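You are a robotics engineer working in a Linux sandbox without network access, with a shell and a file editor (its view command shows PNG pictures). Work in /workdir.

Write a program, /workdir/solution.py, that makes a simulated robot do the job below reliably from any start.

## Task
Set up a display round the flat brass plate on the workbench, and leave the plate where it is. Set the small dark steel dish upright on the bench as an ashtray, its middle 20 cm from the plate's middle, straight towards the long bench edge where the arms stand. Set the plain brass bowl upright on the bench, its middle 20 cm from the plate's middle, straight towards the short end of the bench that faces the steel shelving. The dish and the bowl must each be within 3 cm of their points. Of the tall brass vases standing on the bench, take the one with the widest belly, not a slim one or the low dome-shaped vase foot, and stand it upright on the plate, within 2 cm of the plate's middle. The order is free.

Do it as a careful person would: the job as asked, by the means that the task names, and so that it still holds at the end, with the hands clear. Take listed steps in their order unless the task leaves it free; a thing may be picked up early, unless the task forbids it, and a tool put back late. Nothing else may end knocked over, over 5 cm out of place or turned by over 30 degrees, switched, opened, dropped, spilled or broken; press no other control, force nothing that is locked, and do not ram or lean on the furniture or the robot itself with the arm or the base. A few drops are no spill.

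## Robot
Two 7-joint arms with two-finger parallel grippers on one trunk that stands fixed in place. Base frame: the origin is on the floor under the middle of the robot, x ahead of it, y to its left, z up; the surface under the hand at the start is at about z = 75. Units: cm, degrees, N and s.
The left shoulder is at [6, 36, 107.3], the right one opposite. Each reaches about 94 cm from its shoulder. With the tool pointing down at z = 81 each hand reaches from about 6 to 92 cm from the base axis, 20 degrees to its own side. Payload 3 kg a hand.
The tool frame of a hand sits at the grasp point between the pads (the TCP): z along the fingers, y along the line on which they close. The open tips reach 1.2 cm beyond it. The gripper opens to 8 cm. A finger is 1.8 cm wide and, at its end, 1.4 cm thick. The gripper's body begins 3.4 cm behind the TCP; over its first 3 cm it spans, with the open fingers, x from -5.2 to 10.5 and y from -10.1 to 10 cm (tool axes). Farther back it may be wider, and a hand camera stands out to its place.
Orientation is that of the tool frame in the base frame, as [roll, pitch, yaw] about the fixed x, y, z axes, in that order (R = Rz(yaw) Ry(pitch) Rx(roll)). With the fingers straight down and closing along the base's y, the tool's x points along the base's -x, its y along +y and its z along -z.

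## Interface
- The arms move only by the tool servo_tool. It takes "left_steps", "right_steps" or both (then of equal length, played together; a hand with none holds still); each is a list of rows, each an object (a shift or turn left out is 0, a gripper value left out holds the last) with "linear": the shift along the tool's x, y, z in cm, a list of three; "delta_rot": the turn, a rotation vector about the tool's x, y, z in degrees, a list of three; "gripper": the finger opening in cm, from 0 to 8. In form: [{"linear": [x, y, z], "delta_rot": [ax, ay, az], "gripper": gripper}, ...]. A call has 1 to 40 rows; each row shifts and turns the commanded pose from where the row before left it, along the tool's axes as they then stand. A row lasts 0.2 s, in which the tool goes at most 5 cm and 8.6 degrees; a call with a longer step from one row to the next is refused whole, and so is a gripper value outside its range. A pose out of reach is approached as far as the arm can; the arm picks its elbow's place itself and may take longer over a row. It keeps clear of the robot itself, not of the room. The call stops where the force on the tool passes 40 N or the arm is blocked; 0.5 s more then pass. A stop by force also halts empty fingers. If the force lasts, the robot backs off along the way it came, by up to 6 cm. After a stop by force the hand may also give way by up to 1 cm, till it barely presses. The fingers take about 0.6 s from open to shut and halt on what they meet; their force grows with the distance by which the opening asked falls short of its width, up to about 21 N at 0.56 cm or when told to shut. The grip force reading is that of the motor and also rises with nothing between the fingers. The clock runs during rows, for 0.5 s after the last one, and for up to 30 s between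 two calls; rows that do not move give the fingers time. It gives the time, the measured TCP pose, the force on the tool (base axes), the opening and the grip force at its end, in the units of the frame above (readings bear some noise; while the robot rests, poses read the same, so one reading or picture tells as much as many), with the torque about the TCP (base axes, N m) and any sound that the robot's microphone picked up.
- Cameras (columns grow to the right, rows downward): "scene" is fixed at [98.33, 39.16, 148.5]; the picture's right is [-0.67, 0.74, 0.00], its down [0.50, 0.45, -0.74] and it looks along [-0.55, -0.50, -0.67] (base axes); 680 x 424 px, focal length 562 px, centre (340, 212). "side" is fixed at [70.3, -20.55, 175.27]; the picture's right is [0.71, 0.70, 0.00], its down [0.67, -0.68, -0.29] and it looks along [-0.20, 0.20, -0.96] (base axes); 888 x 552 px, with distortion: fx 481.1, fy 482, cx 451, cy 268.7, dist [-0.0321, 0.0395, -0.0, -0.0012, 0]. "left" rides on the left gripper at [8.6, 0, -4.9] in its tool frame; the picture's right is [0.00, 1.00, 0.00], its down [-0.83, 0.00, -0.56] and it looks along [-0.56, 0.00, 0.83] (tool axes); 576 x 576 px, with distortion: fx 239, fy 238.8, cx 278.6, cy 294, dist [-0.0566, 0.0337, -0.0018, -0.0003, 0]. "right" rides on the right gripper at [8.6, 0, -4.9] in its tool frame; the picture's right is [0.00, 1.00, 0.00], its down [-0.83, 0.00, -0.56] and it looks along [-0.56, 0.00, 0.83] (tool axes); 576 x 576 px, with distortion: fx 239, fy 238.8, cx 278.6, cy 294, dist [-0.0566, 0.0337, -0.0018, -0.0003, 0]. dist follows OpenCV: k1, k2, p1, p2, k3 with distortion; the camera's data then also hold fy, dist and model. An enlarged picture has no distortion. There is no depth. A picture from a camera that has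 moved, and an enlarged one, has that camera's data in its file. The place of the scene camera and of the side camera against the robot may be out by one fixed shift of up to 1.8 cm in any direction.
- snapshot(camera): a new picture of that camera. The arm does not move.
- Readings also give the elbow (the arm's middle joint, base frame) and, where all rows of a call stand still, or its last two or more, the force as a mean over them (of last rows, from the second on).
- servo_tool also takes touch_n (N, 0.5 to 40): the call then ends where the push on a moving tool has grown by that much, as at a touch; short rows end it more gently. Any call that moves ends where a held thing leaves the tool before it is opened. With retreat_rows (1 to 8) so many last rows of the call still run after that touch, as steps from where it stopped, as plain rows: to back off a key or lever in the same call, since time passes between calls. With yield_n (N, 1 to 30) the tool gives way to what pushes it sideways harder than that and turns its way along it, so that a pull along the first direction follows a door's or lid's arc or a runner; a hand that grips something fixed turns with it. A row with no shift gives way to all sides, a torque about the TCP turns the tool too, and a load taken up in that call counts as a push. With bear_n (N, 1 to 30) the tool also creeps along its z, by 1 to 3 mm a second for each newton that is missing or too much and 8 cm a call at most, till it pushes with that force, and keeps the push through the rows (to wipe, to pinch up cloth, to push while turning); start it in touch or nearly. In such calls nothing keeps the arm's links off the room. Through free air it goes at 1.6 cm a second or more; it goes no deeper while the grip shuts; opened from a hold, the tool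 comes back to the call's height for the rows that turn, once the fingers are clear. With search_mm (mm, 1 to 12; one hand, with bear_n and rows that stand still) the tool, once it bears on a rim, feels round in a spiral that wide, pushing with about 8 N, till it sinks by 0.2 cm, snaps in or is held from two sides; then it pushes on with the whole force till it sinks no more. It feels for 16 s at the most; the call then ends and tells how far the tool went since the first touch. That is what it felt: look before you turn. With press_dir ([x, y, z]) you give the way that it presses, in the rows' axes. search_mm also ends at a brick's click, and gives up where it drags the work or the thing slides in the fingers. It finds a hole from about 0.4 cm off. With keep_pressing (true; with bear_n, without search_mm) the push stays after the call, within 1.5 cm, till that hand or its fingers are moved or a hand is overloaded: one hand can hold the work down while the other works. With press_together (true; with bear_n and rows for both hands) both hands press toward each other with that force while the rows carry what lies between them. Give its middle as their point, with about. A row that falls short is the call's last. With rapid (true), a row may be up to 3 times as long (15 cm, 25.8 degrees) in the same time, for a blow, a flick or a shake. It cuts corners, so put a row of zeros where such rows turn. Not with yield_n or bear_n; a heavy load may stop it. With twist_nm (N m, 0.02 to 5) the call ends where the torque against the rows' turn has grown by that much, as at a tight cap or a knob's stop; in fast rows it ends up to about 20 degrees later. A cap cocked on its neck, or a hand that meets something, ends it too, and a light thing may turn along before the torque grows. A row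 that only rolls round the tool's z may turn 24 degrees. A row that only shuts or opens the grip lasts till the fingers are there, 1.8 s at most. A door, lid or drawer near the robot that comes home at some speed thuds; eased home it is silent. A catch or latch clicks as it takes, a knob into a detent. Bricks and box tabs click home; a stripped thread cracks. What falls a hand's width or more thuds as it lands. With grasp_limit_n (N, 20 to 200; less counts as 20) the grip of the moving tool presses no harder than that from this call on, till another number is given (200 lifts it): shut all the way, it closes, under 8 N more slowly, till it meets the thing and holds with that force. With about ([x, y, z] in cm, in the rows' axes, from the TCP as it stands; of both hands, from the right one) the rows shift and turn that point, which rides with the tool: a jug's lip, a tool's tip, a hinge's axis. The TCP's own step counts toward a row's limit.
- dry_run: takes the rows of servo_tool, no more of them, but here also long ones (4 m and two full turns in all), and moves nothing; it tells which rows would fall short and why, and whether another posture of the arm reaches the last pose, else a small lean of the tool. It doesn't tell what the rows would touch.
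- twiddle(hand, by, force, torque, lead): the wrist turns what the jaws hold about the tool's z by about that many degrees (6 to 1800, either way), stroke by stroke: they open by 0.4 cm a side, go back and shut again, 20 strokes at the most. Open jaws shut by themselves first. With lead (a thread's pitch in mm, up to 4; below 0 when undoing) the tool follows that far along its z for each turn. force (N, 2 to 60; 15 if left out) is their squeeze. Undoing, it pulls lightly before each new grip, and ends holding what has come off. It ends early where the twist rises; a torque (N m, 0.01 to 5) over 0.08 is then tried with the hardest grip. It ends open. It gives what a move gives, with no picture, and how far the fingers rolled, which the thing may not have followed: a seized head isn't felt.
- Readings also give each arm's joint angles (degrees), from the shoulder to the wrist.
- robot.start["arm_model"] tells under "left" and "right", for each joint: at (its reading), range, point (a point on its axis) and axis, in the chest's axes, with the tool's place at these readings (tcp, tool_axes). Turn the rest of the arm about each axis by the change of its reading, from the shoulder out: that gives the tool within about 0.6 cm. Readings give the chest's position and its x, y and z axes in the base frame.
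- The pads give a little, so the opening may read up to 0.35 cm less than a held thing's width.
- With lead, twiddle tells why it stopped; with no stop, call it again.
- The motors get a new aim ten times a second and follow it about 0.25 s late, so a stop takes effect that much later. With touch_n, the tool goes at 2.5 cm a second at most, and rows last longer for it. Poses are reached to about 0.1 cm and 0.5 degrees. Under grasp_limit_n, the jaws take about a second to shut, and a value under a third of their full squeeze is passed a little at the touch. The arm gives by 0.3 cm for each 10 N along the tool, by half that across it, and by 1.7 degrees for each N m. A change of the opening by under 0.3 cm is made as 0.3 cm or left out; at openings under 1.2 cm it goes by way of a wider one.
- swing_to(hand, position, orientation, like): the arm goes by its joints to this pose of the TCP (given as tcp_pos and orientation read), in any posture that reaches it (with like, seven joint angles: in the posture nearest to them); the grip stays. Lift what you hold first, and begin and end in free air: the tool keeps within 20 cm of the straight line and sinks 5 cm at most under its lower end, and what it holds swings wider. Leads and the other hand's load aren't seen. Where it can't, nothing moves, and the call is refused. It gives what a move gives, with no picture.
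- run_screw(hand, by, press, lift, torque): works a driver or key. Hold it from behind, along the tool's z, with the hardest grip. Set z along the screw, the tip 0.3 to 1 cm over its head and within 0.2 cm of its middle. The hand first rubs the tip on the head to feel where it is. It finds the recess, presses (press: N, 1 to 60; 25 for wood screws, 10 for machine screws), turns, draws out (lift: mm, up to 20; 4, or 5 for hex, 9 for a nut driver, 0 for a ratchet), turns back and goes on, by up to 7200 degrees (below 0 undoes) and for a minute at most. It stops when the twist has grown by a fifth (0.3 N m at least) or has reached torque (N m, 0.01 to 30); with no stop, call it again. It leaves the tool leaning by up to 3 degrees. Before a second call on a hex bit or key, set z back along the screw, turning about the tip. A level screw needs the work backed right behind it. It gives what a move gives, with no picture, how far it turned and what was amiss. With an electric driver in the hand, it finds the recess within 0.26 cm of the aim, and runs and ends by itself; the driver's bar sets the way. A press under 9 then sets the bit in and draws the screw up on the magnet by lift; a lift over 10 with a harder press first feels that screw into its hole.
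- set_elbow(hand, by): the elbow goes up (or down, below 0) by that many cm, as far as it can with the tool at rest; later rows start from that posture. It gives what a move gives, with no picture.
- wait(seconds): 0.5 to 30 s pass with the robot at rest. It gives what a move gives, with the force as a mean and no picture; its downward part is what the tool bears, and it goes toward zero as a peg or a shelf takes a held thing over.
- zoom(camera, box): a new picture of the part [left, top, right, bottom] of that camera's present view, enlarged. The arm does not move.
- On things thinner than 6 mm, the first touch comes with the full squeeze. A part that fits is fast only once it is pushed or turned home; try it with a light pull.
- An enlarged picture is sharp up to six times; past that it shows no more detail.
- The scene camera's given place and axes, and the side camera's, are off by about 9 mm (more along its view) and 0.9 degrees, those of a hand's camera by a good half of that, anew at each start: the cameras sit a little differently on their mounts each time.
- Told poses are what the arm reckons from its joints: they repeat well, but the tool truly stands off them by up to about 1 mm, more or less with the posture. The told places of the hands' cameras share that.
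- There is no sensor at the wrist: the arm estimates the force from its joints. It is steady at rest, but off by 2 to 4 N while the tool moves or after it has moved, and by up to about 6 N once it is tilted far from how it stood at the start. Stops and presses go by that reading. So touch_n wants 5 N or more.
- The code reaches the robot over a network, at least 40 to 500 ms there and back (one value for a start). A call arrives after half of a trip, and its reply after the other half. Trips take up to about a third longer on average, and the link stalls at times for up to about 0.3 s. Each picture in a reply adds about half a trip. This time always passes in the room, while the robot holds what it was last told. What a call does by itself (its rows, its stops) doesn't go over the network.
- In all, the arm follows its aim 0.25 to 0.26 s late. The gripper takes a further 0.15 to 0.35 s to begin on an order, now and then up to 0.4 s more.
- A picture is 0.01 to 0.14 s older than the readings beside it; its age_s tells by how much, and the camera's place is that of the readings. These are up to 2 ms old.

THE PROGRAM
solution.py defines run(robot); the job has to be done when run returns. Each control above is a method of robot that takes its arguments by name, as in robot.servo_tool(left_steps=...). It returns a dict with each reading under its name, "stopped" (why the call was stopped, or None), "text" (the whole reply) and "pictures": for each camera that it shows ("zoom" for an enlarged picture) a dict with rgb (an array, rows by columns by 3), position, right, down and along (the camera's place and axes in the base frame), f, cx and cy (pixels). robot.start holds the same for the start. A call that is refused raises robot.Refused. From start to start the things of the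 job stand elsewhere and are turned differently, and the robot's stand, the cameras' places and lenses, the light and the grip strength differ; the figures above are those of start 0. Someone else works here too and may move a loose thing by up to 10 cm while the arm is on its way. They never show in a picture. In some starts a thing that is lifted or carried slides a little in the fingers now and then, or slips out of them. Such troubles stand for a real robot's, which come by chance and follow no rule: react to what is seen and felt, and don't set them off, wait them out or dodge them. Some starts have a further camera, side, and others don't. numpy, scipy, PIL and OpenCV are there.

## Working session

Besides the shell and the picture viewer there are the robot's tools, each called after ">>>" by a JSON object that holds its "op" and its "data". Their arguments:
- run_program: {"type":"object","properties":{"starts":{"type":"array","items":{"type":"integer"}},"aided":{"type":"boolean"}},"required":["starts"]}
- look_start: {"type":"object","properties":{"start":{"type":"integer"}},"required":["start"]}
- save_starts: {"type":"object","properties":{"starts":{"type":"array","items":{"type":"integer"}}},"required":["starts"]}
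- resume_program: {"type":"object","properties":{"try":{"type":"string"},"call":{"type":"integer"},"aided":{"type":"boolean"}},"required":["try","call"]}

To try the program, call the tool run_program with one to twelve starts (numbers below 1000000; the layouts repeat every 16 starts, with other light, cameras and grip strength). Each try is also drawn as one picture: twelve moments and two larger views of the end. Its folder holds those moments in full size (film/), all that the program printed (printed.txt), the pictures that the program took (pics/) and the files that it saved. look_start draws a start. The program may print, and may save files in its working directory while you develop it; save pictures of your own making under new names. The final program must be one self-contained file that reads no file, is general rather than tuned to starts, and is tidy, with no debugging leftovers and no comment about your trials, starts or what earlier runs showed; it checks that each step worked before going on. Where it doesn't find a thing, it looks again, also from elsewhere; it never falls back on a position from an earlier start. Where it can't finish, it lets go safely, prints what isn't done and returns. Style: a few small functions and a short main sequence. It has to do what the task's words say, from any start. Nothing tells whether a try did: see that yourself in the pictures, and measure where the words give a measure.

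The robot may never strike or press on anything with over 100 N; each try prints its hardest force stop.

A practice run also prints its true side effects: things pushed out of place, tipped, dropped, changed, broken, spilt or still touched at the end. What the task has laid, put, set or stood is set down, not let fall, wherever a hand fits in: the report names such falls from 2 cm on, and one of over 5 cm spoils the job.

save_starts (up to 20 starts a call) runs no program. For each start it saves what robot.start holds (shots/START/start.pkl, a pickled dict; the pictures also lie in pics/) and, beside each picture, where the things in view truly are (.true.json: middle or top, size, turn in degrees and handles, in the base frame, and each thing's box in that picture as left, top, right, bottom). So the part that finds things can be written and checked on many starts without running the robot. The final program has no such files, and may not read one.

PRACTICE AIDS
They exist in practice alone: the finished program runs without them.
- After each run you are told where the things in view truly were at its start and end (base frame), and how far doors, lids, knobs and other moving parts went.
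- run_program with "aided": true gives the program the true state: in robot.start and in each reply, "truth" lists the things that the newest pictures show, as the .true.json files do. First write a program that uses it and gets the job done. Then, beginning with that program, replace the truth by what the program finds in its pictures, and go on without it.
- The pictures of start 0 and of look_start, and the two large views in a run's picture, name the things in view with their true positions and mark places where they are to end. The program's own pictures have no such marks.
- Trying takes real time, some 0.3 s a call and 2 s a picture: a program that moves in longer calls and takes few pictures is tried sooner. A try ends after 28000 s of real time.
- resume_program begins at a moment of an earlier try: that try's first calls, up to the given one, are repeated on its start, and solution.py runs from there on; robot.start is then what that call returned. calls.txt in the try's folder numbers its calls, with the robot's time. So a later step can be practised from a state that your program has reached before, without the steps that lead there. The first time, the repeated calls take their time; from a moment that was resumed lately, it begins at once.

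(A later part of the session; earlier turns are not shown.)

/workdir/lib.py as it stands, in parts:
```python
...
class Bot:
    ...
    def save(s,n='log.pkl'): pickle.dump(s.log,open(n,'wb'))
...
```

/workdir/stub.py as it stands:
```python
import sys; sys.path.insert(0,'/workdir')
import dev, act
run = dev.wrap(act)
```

>>> {"op": "run_program", "data": {"starts": [700000,700001,700002,700003,700004,700005,700006,700007,700008,700009,700010,700011]}}

```text
start 700000: the program ran to its end; ended at 248 s after 158 calls; force stops 0; side effects: none; picture: runs/021_start700000/film.png
truly, at the start (base frame, cm): dark steel dish middle [37.3, -9.2, 76.1], turned -96.0 degrees; workbench left end top [47.0, -2.0, 75.0], turned -90.0 degrees; plain brass bowl middle [55.5, -20.1, 78.0], turned -99.0 degrees; wide brass vase middle [74.3, -16.8, 90.6], turned 146.0 degrees; plain brass plate middle [55.0, 6.2, 76.0], turned -90.0 degrees; red-banded punch middle [41.1, -37.7, 81.9], turned 45.0 degrees; blue-banded punch middle [41.5, -42.1, 81.9], turned 88.0 degrees; green-banded punch middle [41.5, -46.3, 81.9], turned 143.0 degrees; wooden-handled scriber middle [49.6, -46.8, 75.6], turned -87.0 degrees; wooden punch block middle [41.5, -44.0, 77.7], turned -90.0 degrees; large brass vase foot middle [77.4, -47.8, 84.8], turned -70.0 degrees
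truly, at the end (base frame, cm): dark steel dish middle [35.0, 5.1, 76.1], turned -100.0 degrees; workbench left end top [47.0, -2.0, 75.0], turned -90.0 degrees; plain brass bowl middle [54.9, 26.3, 78.0], turned -108.0 degrees; wide brass vase middle [55.0, 6.4, 91.0], turned 165.0 degrees; plain brass plate middle [55.0, 6.2, 76.0], turned -90.0 degrees; red-banded punch middle [41.1, -37.7, 81.9], turned 45.0 degrees; blue-banded punch middle [41.5, -42.1, 81.9], turned 88.0 degrees

start 700001: the program ran to its end; ended at 197 s after 151 calls; force stops 0; side effects: none; picture: runs/021_start700001/film.png
truly, at the start (base frame, cm): dark steel dish middle [41.1, -4.8, 76.1], turned 162.0 degrees; workbench left end top [52.0, -7.0, 75.0], turned -90.0 degrees; plain brass bowl middle [46.9, -27.4, 78.0], turned -171.0 degrees; wide brass vase middle [80.8, -27.3, 90.6], turned 2.0 degrees; plain brass plate middle [64.4, 1.2, 76.0], turned -90.0 degrees; red-banded punch middle [46.1, -42.7, 81.9], turned 45.0 degrees; blue-banded punch middle [46.5, -47.1, 81.9], turned 88.0 degrees; green-banded punch middle [46.5, -51.3, 81.9], turned 143.0 degrees; wooden punch block middle [46.5, -49.0, 77.7], turned -90.0 degrees; wooden-handled scriber middle [54.6, -51.8, 75.6], turned -87.0 degrees; brown felt dauber middle [64.0, -65.0, 77.1], turned -90.0 degrees
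truly, at the end (base frame, cm): dark steel dish middle [44.4, 0.7, 76.1], turned 157.0 degrees; workbench left end top [52.0, -7.0, 75.0], turned -90.0 degrees; plain brass bowl middle [64.4, 21.0, 78.0], turned -164.0 degrees; wide brass vase middle [64.5, 1.4, 91.0], turned 23.0 degrees; plain brass plate middle [64.4, 1.2, 76.0], turned -90.0 degrees; red-banded punch middle [46.1, -42.7, 81.9], turned 45.0 degrees

start 700002: the program ran to its end; ended at 369 s after 253 calls; force stops 0; side effects: none; picture: runs/021_start700002/film.png
truly, at the start (base frame, cm): dark steel dish middle [41.0, -13.0, 76.1], turned -90.0 degrees; workbench left end top [52.0, -2.0, 75.0], turned -90.0 degrees; plain brass bowl middle [52.0, -24.0, 78.0], turned -90.0 degrees; wide brass vase middle [72.1, -15.5, 90.6], turned -15.0 degrees; plain brass plate middle [63.0, 7.0, 76.0], turned -90.0 degrees; red-banded punch middle [46.1, -37.7, 81.9], turned 45.0 degrees; blue-banded punch middle [46.5, -42.1, 81.9], turned 88.0 degrees; green-banded punch middle [46.5, -46.3, 81.9], turned 143.0 degrees; wooden-handled scriber middle [54.6, -46.8, 75.6], turned -87.0 degrees; wooden punch block middle [46.5, -44.0, 77.7], turned -90.0 degrees; large brass vase foot middle [82.4, -47.8, 84.8], turned -70.0 degrees; brown felt dauber middle [64.0, -60.0, 77.1], turned -90.0 degrees
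truly, at the end (base frame, cm): dark steel dish middle [42.7, 6.1, 76.1], turned -95.0 degrees; workbench left end top [52.0, -2.0, 75.0], turned -90.0 degrees; plain brass bowl middle [62.8, 26.8, 78.0], turned -92.0 degrees; wide brass vase middle [62.8, 6.1, 91.0], turned 8.0 degrees; plain brass plate middle [63.0, 7.0, 76.0], turned -90.0 degrees; red-banded punch middle [46.1, -37.7, 81.9], turned 45.0 degrees; blue-banded punch middle [46.5, -42.1, 81.9], turned 88.0 degrees; green-banded punch middle [46.5, -46.3, 81.9], turned 143.0 degrees
The vase has slid down in the fingers and is taken anew.
The vase has slid down in the fingers and is taken anew.
The vase has slid down in the fingers and is taken anew.

start 700003: the program ran to its end; ended at 223 s after 164 calls; force stops 0; side effects: none; picture: runs/021_start700003/film.png
truly, at the start (base frame, cm): dark steel dish middle [40.7, -15.7, 76.1], turned -2.0 degrees; workbench left end top [52.0, 3.0, 75.0], turned -90.0 degrees; plain brass bowl middle [57.7, -17.9, 78.0], turned -83.0 degrees; wide brass vase middle [74.0, -10.4, 90.6], turned -163.0 degrees; plain brass plate middle [62.6, 11.6, 76.0], turned -90.0 degrees; red-banded punch middle [46.1, -32.7, 81.9], turned 45.0 degrees; blue-banded punch middle [46.5, -37.1, 81.9], turned 88.0 degrees; green-banded punch middle [46.5, -41.3, 81.9], turned 143.0 degrees; wooden-handled scriber middle [54.6, -41.8, 75.6], turned -87.0 degrees; large brass vase foot middle [82.4, -42.8, 84.8], turned -70.0 degrees; wooden punch block middle [46.5, -39.0, 77.7], turned -90.0 degrees
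truly, at the end (base frame, cm): dark steel dish middle [42.9, 10.8, 76.1], turned 19.0 degrees; workbench left end top [52.0, 3.0, 75.0], turned -90.0 degrees; plain brass bowl middle [62.6, 31.5, 78.0], turned -108.0 degrees; wide brass vase middle [62.1, 11.9, 91.0], turned -137.0 degrees; plain brass plate middle [62.6, 11.6, 76.0], turned -90.0 degrees; red-banded punch middle [46.1, -32.7, 81.9], turned 45.0 degrees; blue-banded punch middle [46.5, -37.1, 81.9], turned 88.0 degrees; green-banded punch middle [46.5, -41.3, 81.9], turned 143.0 degrees

start 700004: the program ran to its end; ended at 207 s after 151 calls; force stops 0; side effects: none; picture: runs/021_start700004/film.png
truly, at the start (base frame, cm): dark steel dish middle [37.6, -15.6, 76.1], turned -180.0 degrees; workbench left end top [52.0, -2.0, 75.0], turned -90.0 degrees; plain brass bowl middle [52.0, -24.0, 78.0], turned -90.0 degrees; wide brass vase middle [74.7, -22.9, 90.6], turned 174.0 degrees; plain brass plate middle [60.4, -4.3, 76.0], turned -90.0 degrees; red-banded punch middle [46.1, -37.7, 81.9], turned 45.0 degrees; blue-banded punch middle [46.5, -42.1, 81.9], turned 88.0 degrees; green-banded punch middle [46.5, -46.3, 81.9], turned 143.0 degrees; wooden punch block middle [46.5, -44.0, 77.7], turned -90.0 degrees; wooden-handled scriber middle [54.6, -46.8, 75.6], turned -87.0 degrees
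truly, at the end (base frame, cm): dark steel dish middle [40.5, -5.0, 76.1], turned -180.0 degrees; workbench left end top [52.0, -2.0, 75.0], turned -90.0 degrees; plain brass bowl middle [60.0, 15.6, 78.0], turned -108.0 degrees; wide brass vase middle [60.5, -4.0, 91.0], turned -166.0 degrees; plain brass plate middle [60.4, -4.3, 76.0], turned -90.0 degrees; red-banded punch middle [46.1, -37.7, 81.9], turned 45.0 degrees; blue-banded punch middle [46.5, -42.1, 81.9], turned 88.0 degrees

start 700005: the program ran to its end; ended at 245 s after 144 calls; force stops 0; side effects: none; picture: runs/021_start700005/film.png
truly, at the start (base frame, cm): dark steel dish middle [47.2, 3.3, 76.1], turned 48.0 degrees; workbench left end top [57.0, -2.0, 75.0], turned -90.0 degrees; plain brass bowl middle [46.8, -21.8, 78.0], turned 100.0 degrees; wide brass vase middle [79.0, -13.2, 90.6], turned -28.0 degrees; plain brass plate middle [70.5, 6.0, 76.0], turned -90.0 degrees; red-banded punch middle [51.1, -37.7, 81.9], turned 45.0 degrees; blue-banded punch middle [51.5, -42.1, 81.9], turned 88.0 degrees; green-banded punch middle [51.5, -46.3, 81.9], turned 143.0 degrees; wooden punch block middle [51.5, -44.0, 77.7], turned -90.0 degrees; wooden-handled scriber middle [59.6, -46.8, 75.6], turned -87.0 degrees
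truly, at the end (base frame, cm): dark steel dish middle [50.6, 6.0, 76.1], turned 49.0 degrees; workbench left end top [57.0, -2.0, 75.0], turned -90.0 degrees; plain brass bowl middle [70.6, 25.9, 78.0], turned 71.0 degrees; wide brass vase middle [70.6, 6.3, 91.0], turned -18.0 degrees; plain brass plate middle [70.5, 6.0, 76.0], turned -90.0 degrees; red-banded punch middle [51.1, -37.7, 81.9], turned 45.0 degrees; blue-banded punch middle [51.5, -42.1, 81.9], turned 88.0 degrees

start 700006: the program ran to its end; ended at 189 s after 149 calls; force stops 0; side effects: none; picture: runs/021_start700006/film.png
truly, at the start (base frame, cm): dark steel dish middle [43.8, 13.5, 76.1], turned 48.0 degrees; workbench left end top [57.0, 3.0, 75.0], turned -90.0 degrees; plain brass bowl middle [45.5, -8.6, 78.0], turned 90.0 degrees; wide brass vase middle [80.9, -17.0, 90.6], turned -161.0 degrees; plain brass plate middle [68.5, 9.9, 76.0], turned -90.0 degrees; red-banded punch middle [51.1, -32.7, 81.9], turned 45.0 degrees; blue-banded punch middle [51.5, -37.1, 81.9], turned 88.0 degrees; green-banded punch middle [51.5, -41.3, 81.9], turned 143.0 degrees
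truly, at the end (base frame, cm): dark steel dish middle [48.6, 9.7, 76.1], turned 42.0 degrees; workbench left end top [57.0, 3.0, 75.0], turned -90.0 degrees; plain brass bowl middle [68.6, 29.8, 78.0], turned 92.0 degrees; wide brass vase middle [68.4, 10.2, 91.0], turned -140.0 degrees; plain brass plate middle [68.5, 9.9, 76.0], turned -90.0 degrees; red-banded punch middle [51.1, -32.7, 81.9], turned 45.0 degrees; blue-banded punch middle [51.5, -37.1, 81.9], turned 88.0 degrees; green-banded punch middle [51.5, -41.3, 81.9], turned 143.0 degrees

start 700007: the program ran to its end; ended at 209 s after 147 calls; force stops 0; side effects: none; picture: runs/021_start700007/film.png
truly, at the start (base frame, cm): dark steel dish middle [34.8, -2.5, 76.1], turned 156.0 degrees; workbench left end top [47.0, -2.0, 75.0], turned -90.0 degrees; plain brass bowl middle [47.0, -24.0, 78.0], turned -90.0 degrees; wide brass vase middle [72.2, -18.7, 90.6], turned 180.0 degrees; plain brass plate middle [58.2, 0.2, 76.0], turned -90.0 degrees; red-banded punch middle [41.1, -37.7, 81.9], turned 45.0 degrees; blue-banded punch middle [41.5, -42.1, 81.9], turned 88.0 degrees; green-banded punch middle [41.5, -46.3, 81.9], turned 143.0 degrees; wooden punch block middle [41.5, -44.0, 77.7], turned -90.0 degrees; wooden-handled scriber middle [49.6, -46.8, 75.6], turned -87.0 degrees; large brass vase foot middle [77.4, -47.8, 84.8], turned -70.0 degrees; brown felt dauber middle [59.0, -60.0, 77.1], turned -90.0 degrees
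truly, at the end (base frame, cm): dark steel dish middle [37.4, -1.0, 76.1], turned 155.0 degrees; workbench left end top [47.0, -2.0, 75.0], turned -90.0 degrees; plain brass bowl middle [57.9, 20.2, 78.0], turned -91.0 degrees; wide brass vase middle [58.2, 0.3, 91.0], turned -162.0 degrees; plain brass plate middle [58.2, 0.2, 76.0], turned -90.0 degrees; red-banded punch middle [41.1, -37.7, 81.9], turned 45.0 degrees; blue-banded punch middle [41.5, -42.1, 81.9], turned 88.0 degrees

start 700008: the program ran to its end; ended at 233 s after 161 calls; force stops 0; side effects: none; picture: runs/021_start700008/film.png
truly, at the start (base frame, cm): dark steel dish middle [37.7, -27.8, 76.1], turned 2.0 degrees; workbench left end top [52.0, -7.0, 75.0], turned -90.0 degrees; plain brass bowl middle [56.0, -30.7, 78.0], turned -83.0 degrees; wide brass vase middle [73.8, -24.5, 90.6], turned -33.0 degrees; plain brass plate middle [59.9, 1.8, 76.0], turned -90.0 degrees; red-banded punch middle [46.1, -42.7, 81.9], turned 45.0 degrees; blue-banded punch middle [46.5, -47.1, 81.9], turned 88.0 degrees; green-banded punch middle [46.5, -51.3, 81.9], turned 143.0 degrees; wooden punch block middle [46.5, -49.0, 77.7], turned -90.0 degrees; wooden-handled scriber middle [54.6, -51.8, 75.6], turned -87.0 degrees
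truly, at the end (base frame, cm): dark steel dish middle [39.9, 1.2, 76.1], turned 1.0 degrees; workbench left end top [52.0, -7.0, 75.0], turned -90.0 degrees; plain brass bowl middle [59.7, 21.7, 78.0], turned -108.0 degrees; wide brass vase middle [59.8, 2.2, 91.0], turned -1.0 degrees; plain brass plate middle [59.9, 1.8, 76.0], turned -90.0 degrees; red-banded punch middle [46.1, -42.7, 81.9], turned 45.0 degrees

start 700009: the program ran to its end; ended at 234 s after 151 calls; force stops 0; side effects: none; picture: runs/021_start700009/film.png
truly, at the start (base frame, cm): dark steel dish middle [43.2, -11.1, 76.1], turned -92.0 degrees; workbench left end top [52.0, -2.0, 75.0], turned -90.0 degrees; plain brass bowl middle [57.3, -20.2, 78.0], turned 86.0 degrees; wide brass vase middle [72.1, -17.0, 90.6], turned -86.0 degrees; plain brass plate middle [63.5, 5.9, 76.0], turned -90.0 degrees; red-banded punch middle [46.1, -37.7, 81.9], turned 45.0 degrees; blue-banded punch middle [46.5, -42.1, 81.9], turned 88.0 degrees; green-banded punch middle [46.5, -46.3, 81.9], turned 143.0 degrees; wooden punch block middle [46.5, -44.0, 77.7], turned -90.0 degrees; wooden-handled scriber middle [54.6, -46.8, 75.6], turned -87.0 degrees
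truly, at the end (base frame, cm): dark steel dish middle [43.2, 4.8, 76.1], turned -96.0 degrees; workbench left end top [52.0, -2.0, 75.0], turned -90.0 degrees; plain brass bowl middle [63.3, 26.0, 78.0], turned 80.0 degrees; wide brass vase middle [63.3, 6.1, 91.0], turned -65.0 degrees; plain brass plate middle [63.5, 5.9, 76.0], turned -90.0 degrees; red-banded punch middle [46.1, -37.7, 81.9], turned 45.0 degrees; blue-banded punch middle [46.5, -42.1, 81.9], turned 88.0 degrees

start 700010: the program ran to its end; ended at 192 s after 143 calls; force stops 0; side effects: none; picture: runs/021_start700010/film.png
truly, at the start (base frame, cm): dark steel dish middle [48.5, 13.7, 76.1], turned 60.0 degrees; workbench left end top [57.0, 3.0, 75.0], turned -90.0 degrees; plain brass bowl middle [57.0, -19.0, 78.0], turned -90.0 degrees; wide brass vase middle [76.5, -16.3, 90.6], turned 58.0 degrees; plain brass plate middle [70.6, 3.7, 76.0], turned -90.0 degrees; red-banded punch middle [51.1, -32.7, 81.9], turned 45.0 degrees; blue-banded punch middle [51.5, -37.1, 81.9], turned 88.0 degrees; green-banded punch middle [51.5, -41.3, 81.9], turned 143.0 degrees; wooden punch block middle [51.5, -39.0, 77.7], turned -90.0 degrees; wooden-handled scriber middle [59.6, -41.8, 75.6], turned -87.0 degrees
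truly, at the end (base frame, cm): dark steel dish middle [50.6, 3.5, 76.1], turned 53.0 degrees; workbench left end top [57.0, 3.0, 75.0], turned -90.0 degrees; plain brass bowl middle [70.8, 23.6, 78.0], turned -108.0 degrees; wide brass vase middle [70.7, 3.9, 91.0], turned 69.0 degrees; plain brass plate middle [70.6, 3.7, 76.0], turned -90.0 degrees; red-banded punch middle [51.1, -32.7, 81.9], turned 45.0 degrees; blue-banded punch middle [51.5, -37.1, 81.9], turned 88.0 degrees; green-banded punch middle [51.5, -41.3, 81.9], turned 143.0 degrees

start 700011: the program ran to its end; ended at 217 s after 171 calls; force stops 0; side effects: none; picture: runs/021_start700011/film.png
truly, at the start (base frame, cm): dark steel dish middle [32.7, -1.0, 76.1], turned -82.0 degrees; workbench left end top [47.0, -2.0, 75.0], turned -90.0 degrees; plain brass bowl middle [47.0, -24.0, 78.0], turned -90.0 degrees; wide brass vase middle [62.6, -15.9, 90.6], turned 137.0 degrees; plain brass plate middle [56.7, 4.0, 76.0], turned -90.0 degrees; red-banded punch middle [41.1, -37.7, 81.9], turned 45.0 degrees; blue-banded punch middle [41.5, -42.1, 81.9], turned 88.0 degrees; green-banded punch middle [41.5, -46.3, 81.9], turned 143.0 degrees; wooden-handled scriber middle [49.6, -46.8, 75.6], turned -87.0 degrees; large brass vase foot middle [77.4, -47.8, 84.8], turned -70.0 degrees; wooden punch block middle [41.5, -44.0, 77.7], turned -90.0 degrees
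truly, at the end (base frame, cm): dark steel dish middle [36.0, 3.7, 76.1], turned -87.0 degrees; workbench left end top [47.0, -2.0, 75.0], turned -90.0 degrees; plain brass bowl middle [56.5, 24.0, 78.0], turned -108.0 degrees; wide brass vase middle [56.7, 4.3, 91.0], turned 154.0 degrees; plain brass plate middle [56.7, 4.0, 76.0], turned -90.0 degrees; red-banded punch middle [41.1, -37.7, 81.9], turned 45.0 degrees; blue-banded punch middle [41.5, -42.1, 81.9], turned 88.0 degrees
Setback: the right hand did not get there (stopped in row 6 (right hand): the held thing left the tool; the commanded pose is now the measured one)
```

```bash
cd /workdir && cp solution.py solution_v4.py && ls runs/021_start700011 && cat runs/021_start700011/printed.txt && sed -n 1,400p runs/021_start700011/calls.txt | cut -c1-170 | grep -n -i -B2 -A6 "left the tool" | head -40; ls runs/021_start700011/film
```

```text
calls.txt
film
film.png
pics
printed.txt
solution.py
Setback: the right hand did not get there (stopped in row 6 (right hand): the held thing left the tool; the commanded pose is now the measured one)
00_0s.png
01_21s.png
02_32s.png
03_50s.png
04_70s.png
05_88s.png
06_100s.png
07_119s.png
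08_142s.png
09_168s.png
10_189s.png
11_217s.png
```

View /workdir/runs/021_start700002/film.png

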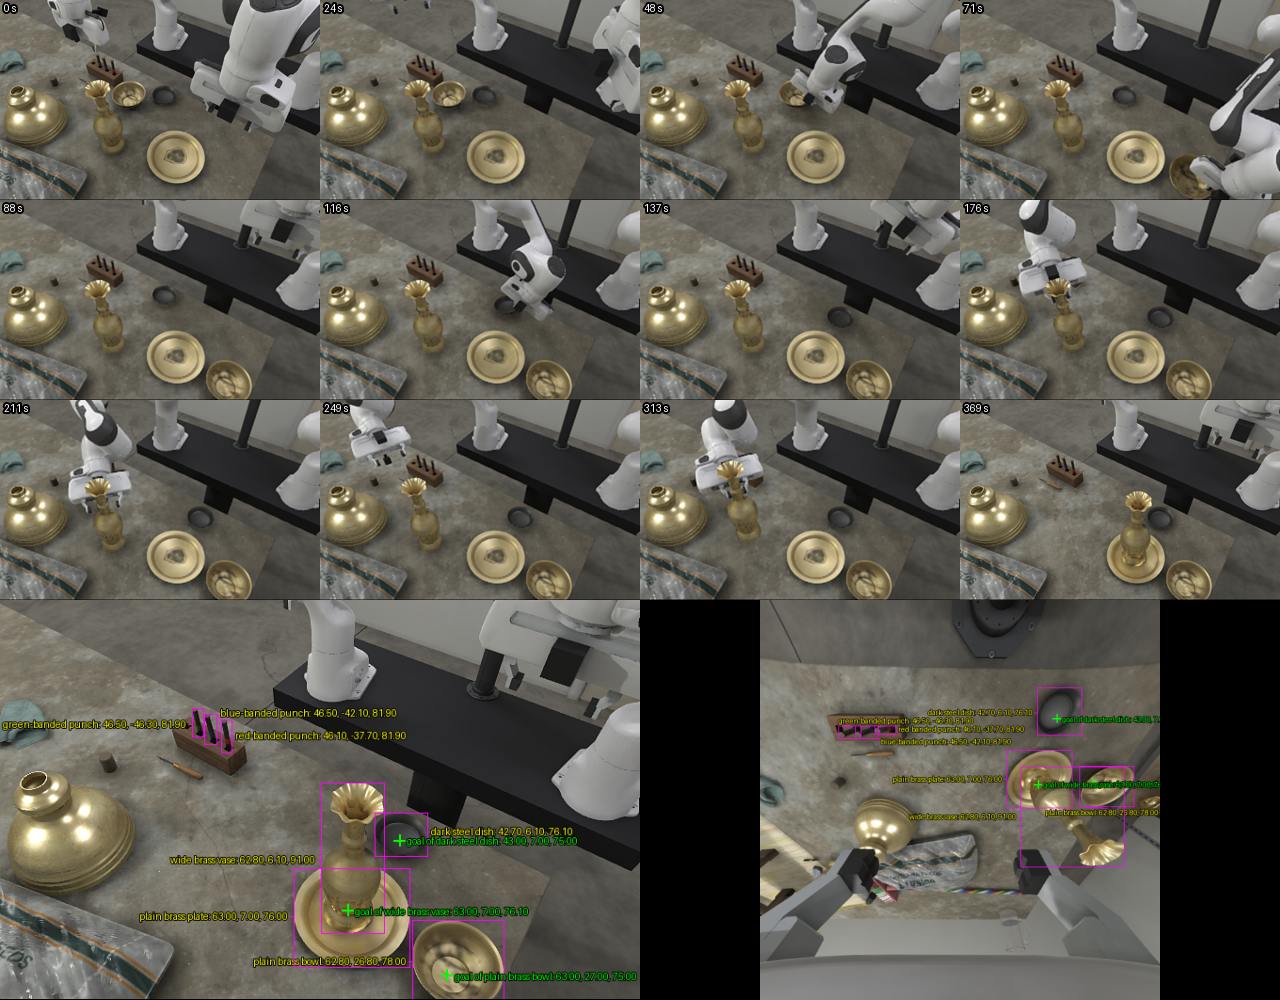

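View /workdir/runs/021_start700011/film.png

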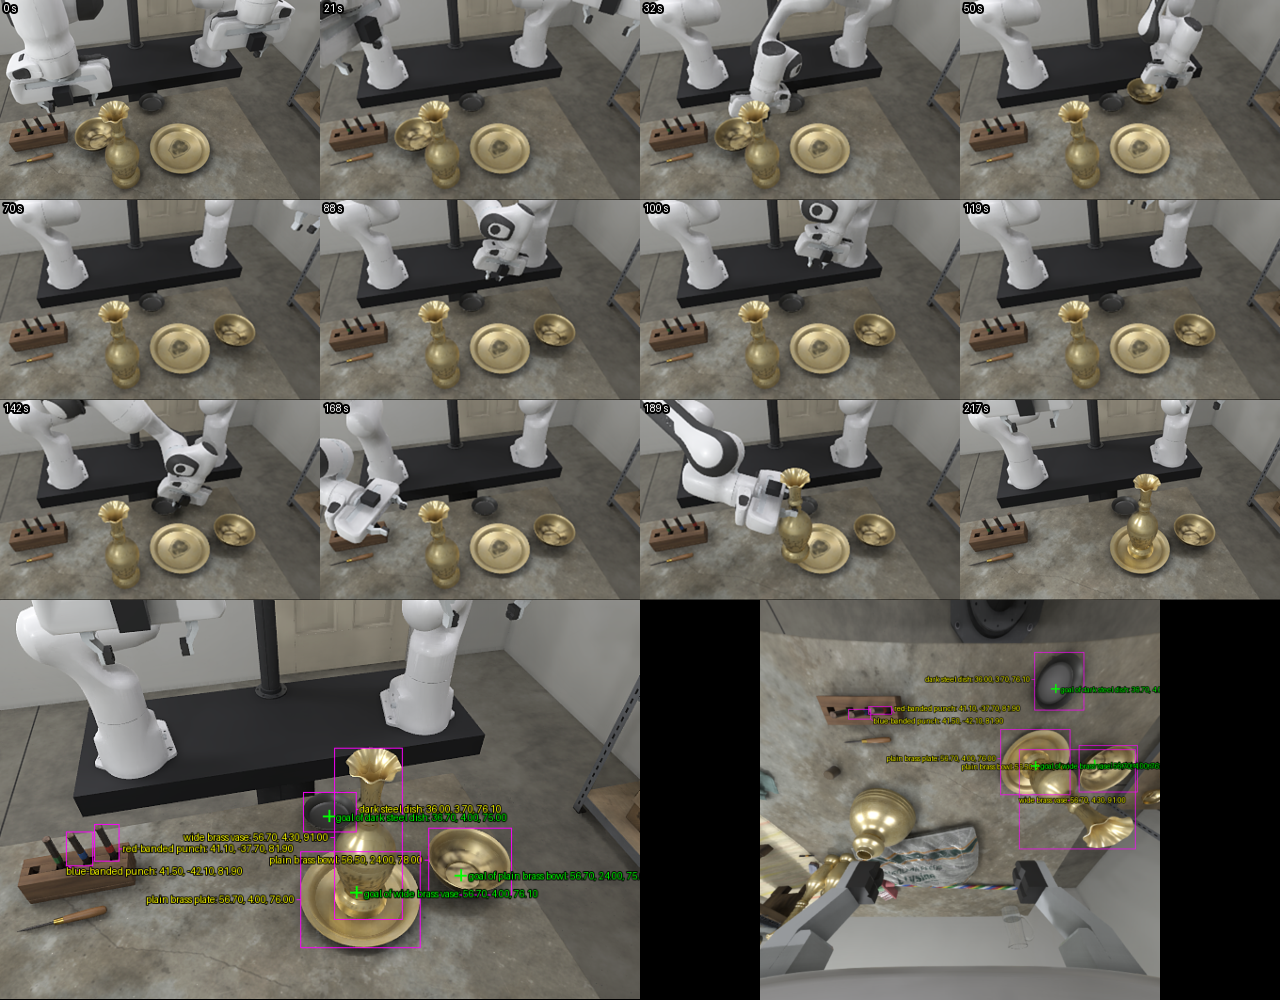

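```bash
cd /workdir && cp stub.py solution.py && cat t9.py && head -5 runs/021_start700002/calls.txt | cut -c1-200
```

```text
import glob,re,sys,numpy as np
what=sys.argv[1]
for f in sorted(sum([glob.glob(f'runs/{a}*/log.txt') for a in sys.argv[2:]],[])):
    cur=None;out=[]
    for l in open(f):
        if ' plan ' in l:
            cur=None
            if f'plan {what}' in l: cur=dict(plan=' '.join(l.split()[3:]),w=[],t=[]);out.append(cur)
        if cur is None: continue
        m=re.search(r' servo \w+ (\d+) \[(.*?)\].* F \[(.*?)\] w ([\d.]+) ([\d.]+)',l)
        if m and float(m[5])>8:
            if not cur['w']: cur['z']=m[2].split(',')[2];cur['Fz']=m[3].split(',')[2];cur['g']=m[5]
            cur['w'].append(float(m[4]))
        if 'track' in l: cur['t'].append(int(l.split()[-1]))
        if 'left the tool' in l: cur['SLIP']=1
    for c in out:
        if c['w']: print(f[5:-8],c['plan'],'z',c['z'],'Fz',c['Fz'],'g',c['g'],'w',c['w'][:5],'tilt',c['t'],'SLIP' if 'SLIP' in c else '')
1 1.1 s servo_tool
2 2.4 s servo_tool
3 2.7 s dry_run
4 5.2 s servo_tool
5 5.4 s dry_run
```

>>> {"op": "run_program", "data": {"starts": [700002], "aided": true}}

```text
start 700002: the program ran to its end; ended at 219 s after 153 calls; force stops 0; side effects: none; picture: runs/022_start700002/film.png
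truly, at the start (base frame, cm): dark steel dish middle [41.0, -13.0, 76.1], turned -90.0 degrees; workbench left end top [52.0, -2.0, 75.0], turned -90.0 degrees; plain brass bowl middle [52.0, -24.0, 78.0], turned -90.0 degrees; wide brass vase middle [72.1, -15.5, 90.6], turned -15.0 degrees; plain brass plate middle [63.0, 7.0, 76.0], turned -90.0 degrees; red-banded punch middle [46.1, -37.7, 81.9], turned 45.0 degrees; blue-banded punch middle [46.5, -42.1, 81.9], turned 88.0 degrees; green-banded punch middle [46.5, -46.3, 81.9], turned 143.0 degrees; wooden-handled scriber middle [54.6, -46.8, 75.6], turned -87.0 degrees; wooden punch block middle [46.5, -44.0, 77.7], turned -90.0 degrees; large brass vase foot middle [82.4, -47.8, 84.8], turned -70.0 degrees; brown felt dauber middle [64.0, -60.0, 77.1], turned -90.0 degrees
truly, at the end (base frame, cm): dark steel dish middle [42.6, 6.2, 76.1], turned -95.0 degrees; workbench left end top [52.0, -2.0, 75.0], turned -90.0 degrees; plain brass bowl middle [62.8, 26.9, 78.0], turned -93.0 degrees; wide brass vase middle [63.0, 7.1, 91.0], turned 5.0 degrees; plain brass plate middle [63.0, 7.0, 76.0], turned -90.0 degrees; red-banded punch middle [46.1, -37.7, 81.9], turned 45.0 degrees; blue-banded punch middle [46.5, -42.1, 81.9], turned 88.0 degrees
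```

```bash
cd /workdir && cp solution_v4.py solution.py && ls runs/021_start700002/pics | grep png | tr '\n' ' '; echo; sed -n 108,253p runs/021_start700002/calls.txt | awk '{printf "%s:%s:%s ",$1,$2,substr($4,1,5)}'
```

```text
000_left.png 000_right.png 000_scene.png 000_side.png 008_left.png 009_right.png 015_left.png 016_right.png 024_left.png 025_right.png 027_left.png 030_left.png 036_left.png 037_right.png 040_left.png 041_right.png 043_left.png 044_right.png 047_left.png 048_right.png 050_left.png 051_right.png 054_left.png 055_right.png 057_left.png 058_right.png 062_left.png 063_right.png 074_left.png 075_right.png 083_left.png 084_right.png 087_right.png 089_right.png 095_right.png 096_left.png 099_right.png 100_left.png 102_right.png 103_left.png 107_right.png 108_left.png 119_left.png 120_right.png 127_left.png 128_right.png 131_right.png 133_right.png 135_right.png 141_right.png 142_left.png 147_right.png 148_left.png 157_left.png 158_right.png 165_left.png 166_right.png 168_right.png 170_right.png 172_right.png 178_right.png 179_left.png 184_right.png 185_left.png 194_left.png 195_right.png 201_left.png 202_right.png 205_right.png 207_right.png 209_right.png 215_right.png 216_left.png 220_right.png 221_left.png 230_left.png 231_right.png 238_left.png 239_right.png 241_right.png 243_right.png 245_right.png 251_right.png 252_left.png 255_right.png 256_left.png 259_right.png 260_left.png 265_right.png 266_left.png 269_right.png 270_left.png 273_right.png 274_left.png 279_right.png 280_left.png 288_left.png 289_right.png 
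108:156.3:servo 109:156.6:snaps 110:158.6:servo 111:158.8:snaps 112:160.6:servo 113:160.8:snaps 114:164.2:servo 115:166.0:servo 116:167.2:wait 117:169.8:servo 118:170.0:snaps 119:170.4:snaps 120:172.7:servo 121:174.2:servo 122:175.6:servo 123:175.9:snaps 124:176.2:snaps 125:178.8:servo 126:181.1:servo 127:182.7:servo 128:182.9:dry_r 129:186.2:servo 130:186.5:dry_r 131:188.6:servo 132:188.9:snaps 133:189.3:snaps 134:193.2:dry_r 135:195.3:servo 136:195.6:dry_r 137:198.7:servo 138:199.7:servo 139:199.9:snaps 140:200.3:snaps 141:202.6:servo 142:202.8:snaps 143:204.8:servo 144:205.1:snaps 145:206.9:servo 146:207.1:snaps 147:210.6:servo 148:212.1:servo 149:213.4:wait 150:215.9:servo 151:216.2:snaps 152:216.6:snaps 153:218.8:servo 154:220.8:servo 155:222.2:servo 156:222.4:snaps 157:222.8:snaps 158:225.7:servo 159:228.2:servo 160:229.8:servo 161:230.0:dry_r 162:233.3:servo 163:233.6:dry_r 164:235.7:servo 165:235.9:snaps 166:236.3:snaps 167:239.6:dry_r 168:241.8:servo 169:242.0:dry_r 170:245.4:servo 171:246.3:servo 172:246.6:snaps 173:247.0:snaps 174:249.1:servo 175:249.3:snaps 176:251.2:servo 177:251.5:snaps 178:253.3:servo 179:253.5:snaps 180:256.9:servo 181:259.0:servo 182:260.2:wait 183:263.3:servo 184:263.5:snaps 185:263.9:snaps 186:266.1:servo 187:267.6:servo 188:269.2:servo 189:269.4:snaps 190:269.8:snaps 191:272.6:servo 192:274.8:servo 193:276.3:servo 194:276.6:dry_r 195:280.1:servo 196:280.4:dry_r 197:283.3:servo 198:283.5:snaps 199:283.9:snaps 200:288.3:dry_r 201:291.2:servo 202:291.5:dry_r 203:294.6:servo 204:295.6:servo 205:295.8:snaps 206:296.2:snaps 207:298.3:servo 208:298.5:snaps 209:300.5:servo 210:300.8:snaps 211:302.5:servo 212:302.8:snaps 213:306.1:servo 214:308.9:servo 215:310.2:wait 216:313.5:servo 217:313.8:snaps 218:314.1:snaps 219:316.6:wait 220:319.5:servo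 221:319.7:snaps 222:320.1:snaps 223:322.4:wait 224:325.4:servo 225:325.6:snaps 226:326.0:snaps 227:328.2:wait 228:330.0:servo 229:332.9:servo 230:333.2:snaps 231:333.6:snaps 232:336.0:wait 233:338.9:servo 234:339.2:snaps 235:339.6:snaps 236:342.1:wait 237:344.4:servo 238:344.7:snaps 239:345.1:snaps 240:347.2:servo 241:352.7:servo 242:354.2:servo 243:354.4:snaps 244:354.9:snaps 245:357.8:servo 246:360.1:servo 247:361.9:servo 248:362.1:dry_r 249:365.7:servo 250:365.9:dry_r 251:368.2:servo 252:368.5:snaps 253:368.9:snaps 
```

```bash
cd /workdir && python3 -c "
from PIL import Image,ImageDraw
d='runs/021_start700002/pics/'
rows=[['135_right','141_right','142_left','148_left'],['172_right','178_right','179_left','185_left'],['209_right','215_right','216_left','221_left'],['245_right','251_right','252_left','256_left']]
im=Image.new('RGB',(1600,1600))
for j,r in enumerate(rows):
    for i,n in enumerate(r):
        a=Image.open(d+n+'.png').convert('RGB').resize((400,400));ImageDraw.Draw(a).text((5,5),n,fill='yellow');im.paste(a,(400*i,400*j))
im.save('v/regrip.png')"; grep -n "track vase\|wait " runs/022_start700002/log.txt | cut -c1-250; cat runs/021_start700002/pics/141_right.json | head -60 | tr -d '\n ' | cut -c1-900
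```

```text
39:28 39.3 wait left 0 [51.91, -17.53, 79.69] q [38, 45, 11, 99, 11, 24, 36] F [-0.5, 2.0, 1.7] w 0.65 23.0 
110:77 107.1 wait right 0 [40.76, -7.8, 77.38] q [10, 29, 31, 133, -45, 45, 78] F [0.6, 1.0, 2.2] w 0.57 22.7 
171:117 165.0 wait right 0 [71.88, -15.75, 96.67] q [43, 31, -39, 115, 120, 68, -134] F [2.6, -0.6, -2.7] w 3.65 23.2 
175:    track vase [ 71.65 -15.6   81.05   0.5    0.59] 0.56 [-0.31  0.06 -0.08  0.38  0.79] ERR [-0.29 -0.24  0.09] tilt 0
178:121 170.9 wait right 0 [71.85, -15.76, 102.61] q [44, 24, -40, 115, 114, 64, -130] F [1.0, -0.7, -10.3] w 3.65 23.0 
182:    track vase [ 69.78 -10.54  81.21   0.2    0.52] 0.64 [-0.17  0.17  0.08  0.33  0.57] ERR [-0.18 -0.19  0.26] tilt 0
183:125 176.9 wait right 0 [69.91, -10.73, 102.63] q [48, 24, -40, 116, 114, 64, -130] F [3.4, 0.1, -10.1] w 3.65 23.3 
187:    track vase [67.97 -5.52 81.22  0.07 -0.02] 0.73 [-0.09  0.12  0.12  0.11  0.38] ERR [-0.13 -0.14  0.27] tilt 1
188:129 182.7 wait right 0 [67.9, -5.7, 102.61] q [51, 23, -37, 115, 114, 63, -131] F [2.5, 1.3, -10.0] w 3.65 23.1 
192:    track vase [65.81 -0.46 81.23  0.14  0.19] 0.75 [-0.09  0.08  0.12  0.09  0.4 ] ERR [-0.13 -0.1   0.28] tilt 0
195:133 188.7 wait right 0 [65.82, -0.65, 102.58] q [53, 24, -34, 114, 113, 62, -130] F [0.7, 0.2, -10.8] w 3.65 23.4 
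199:    track vase [63.91  4.52 81.26  0.06  0.06] 0.75 [-0.06  0.16  0.16  0.29  0.2 ] ERR [-0.07 -0.1   0.31] tilt 1
202:137 194.6 wait right 0 [63.9, 4.38, 102.62] q [56, 25, -34, 112, 113, 62, -129] F [1.1, -0.1, -9.7] w 3.65 22.9 
206:    track vase [62.94  7.08 81.24  0.3   0.1 ] 0.75 [-0.02  0.08  0.09  0.21  0.2 ] ERR [-0.03 -0.2   0.29] tilt 0
214:    track vase [62.87  7.01 75.47  0.44  0.2 ] 0.75 [-0.15  0.06 -0.05  0.37  0.42] ERR [-0.07 -0.31  0.02] tilt 0
{"position":[68.4,-21.97,95.6],"right":[-0.8683,0.4961,-0.0042],"down":[-0.1656,-0.2818,0.9451],"along":[0.4677,0.8213,0.3268],"f":239.0,"cx":278.6,"cy":294.0,"fy":238.8,"dist":[-0.0566,0.0337,-0.0018,-0.0003,0],"model":"radial","age_s":0.039}
```

View /workdir/v/regrip.png

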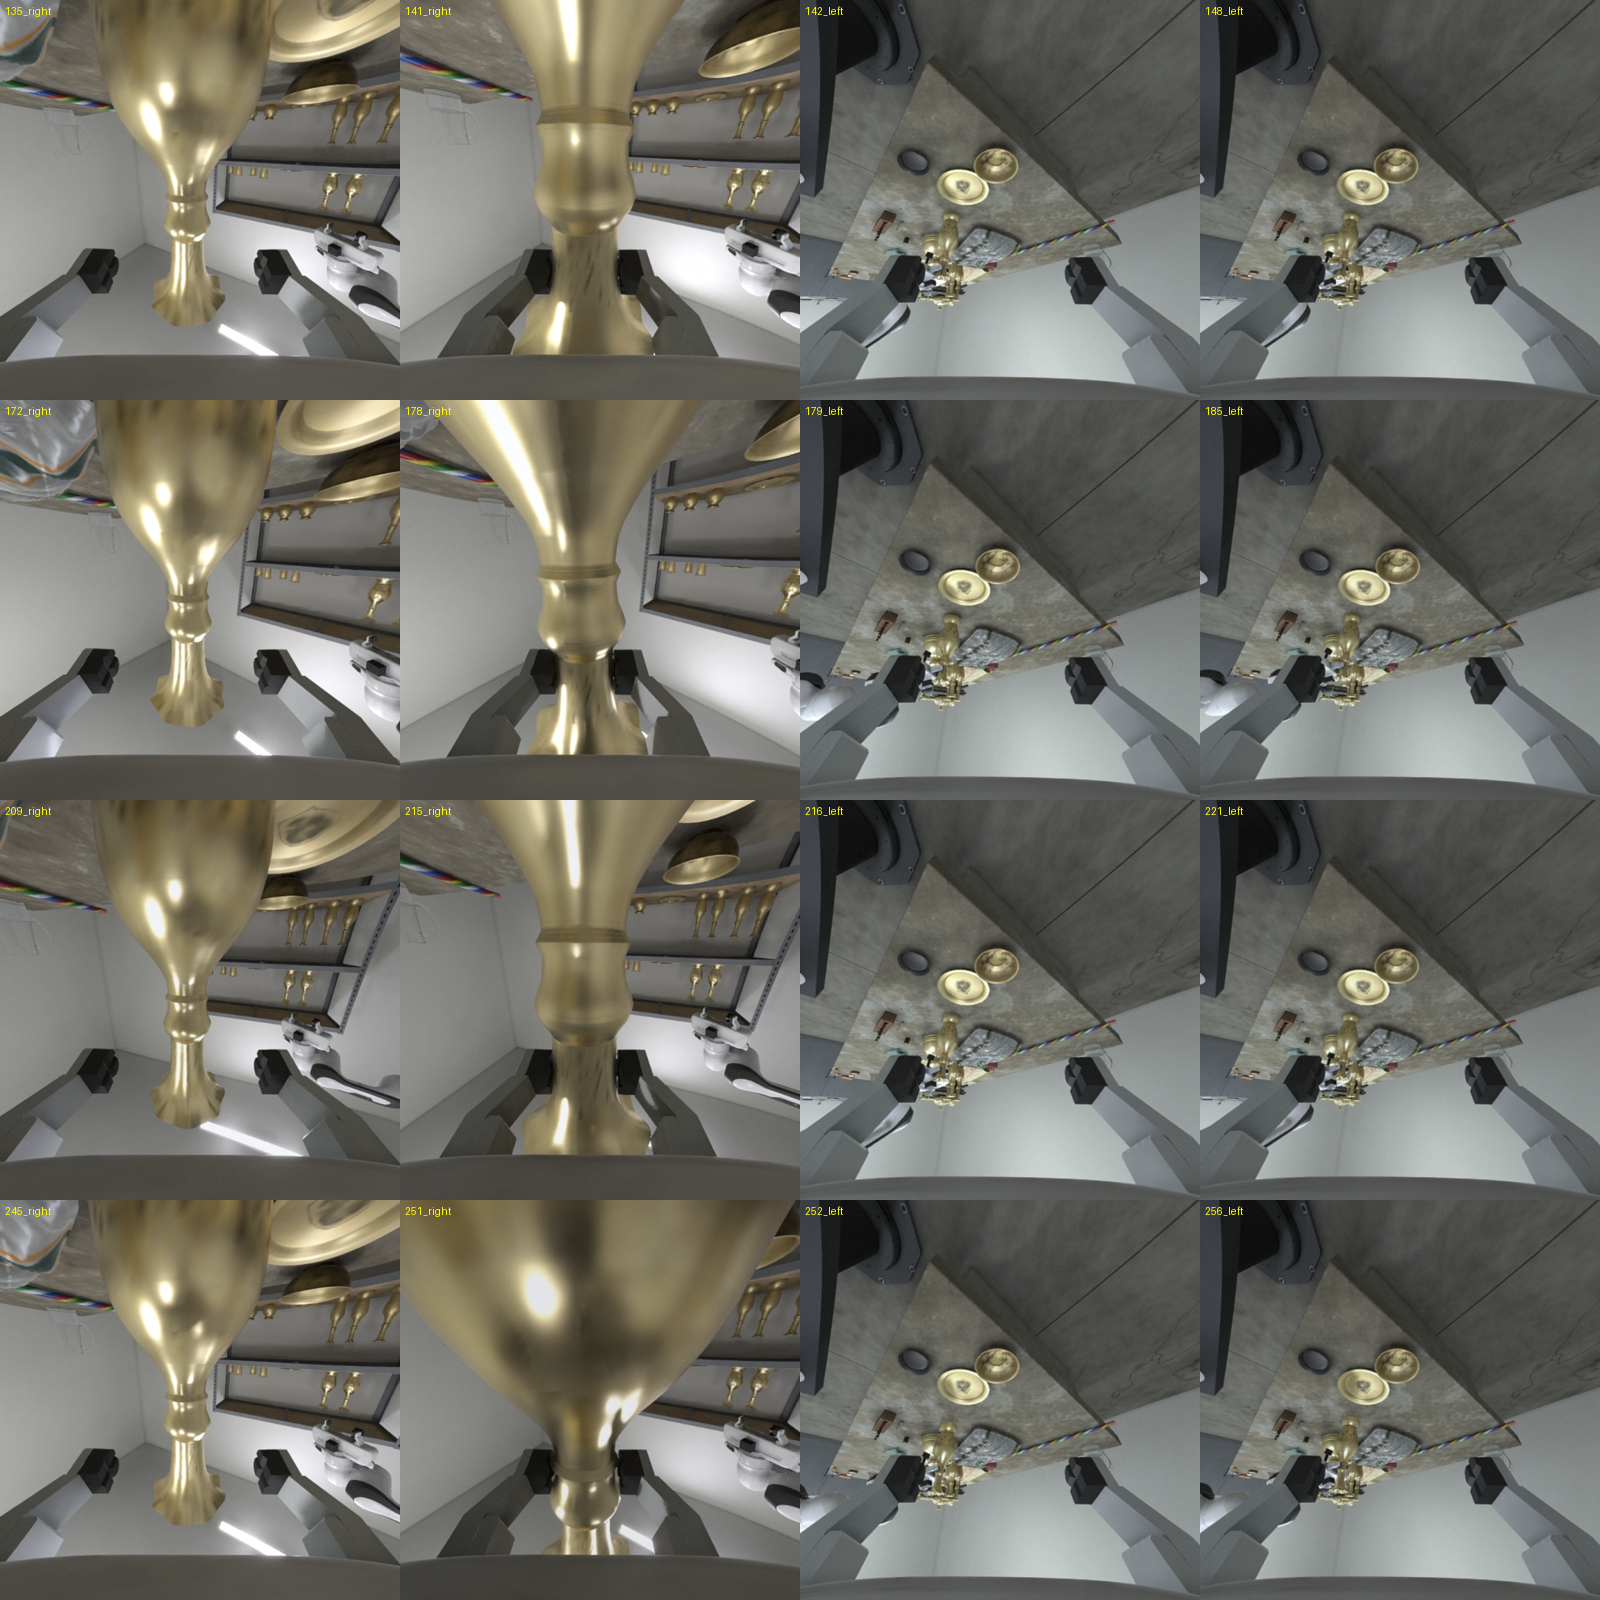

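```bash
cd /workdir && cmp solution.py runs/021_start700000/solution.py && echo same file as run 021
```

```text
same file as run 021
```

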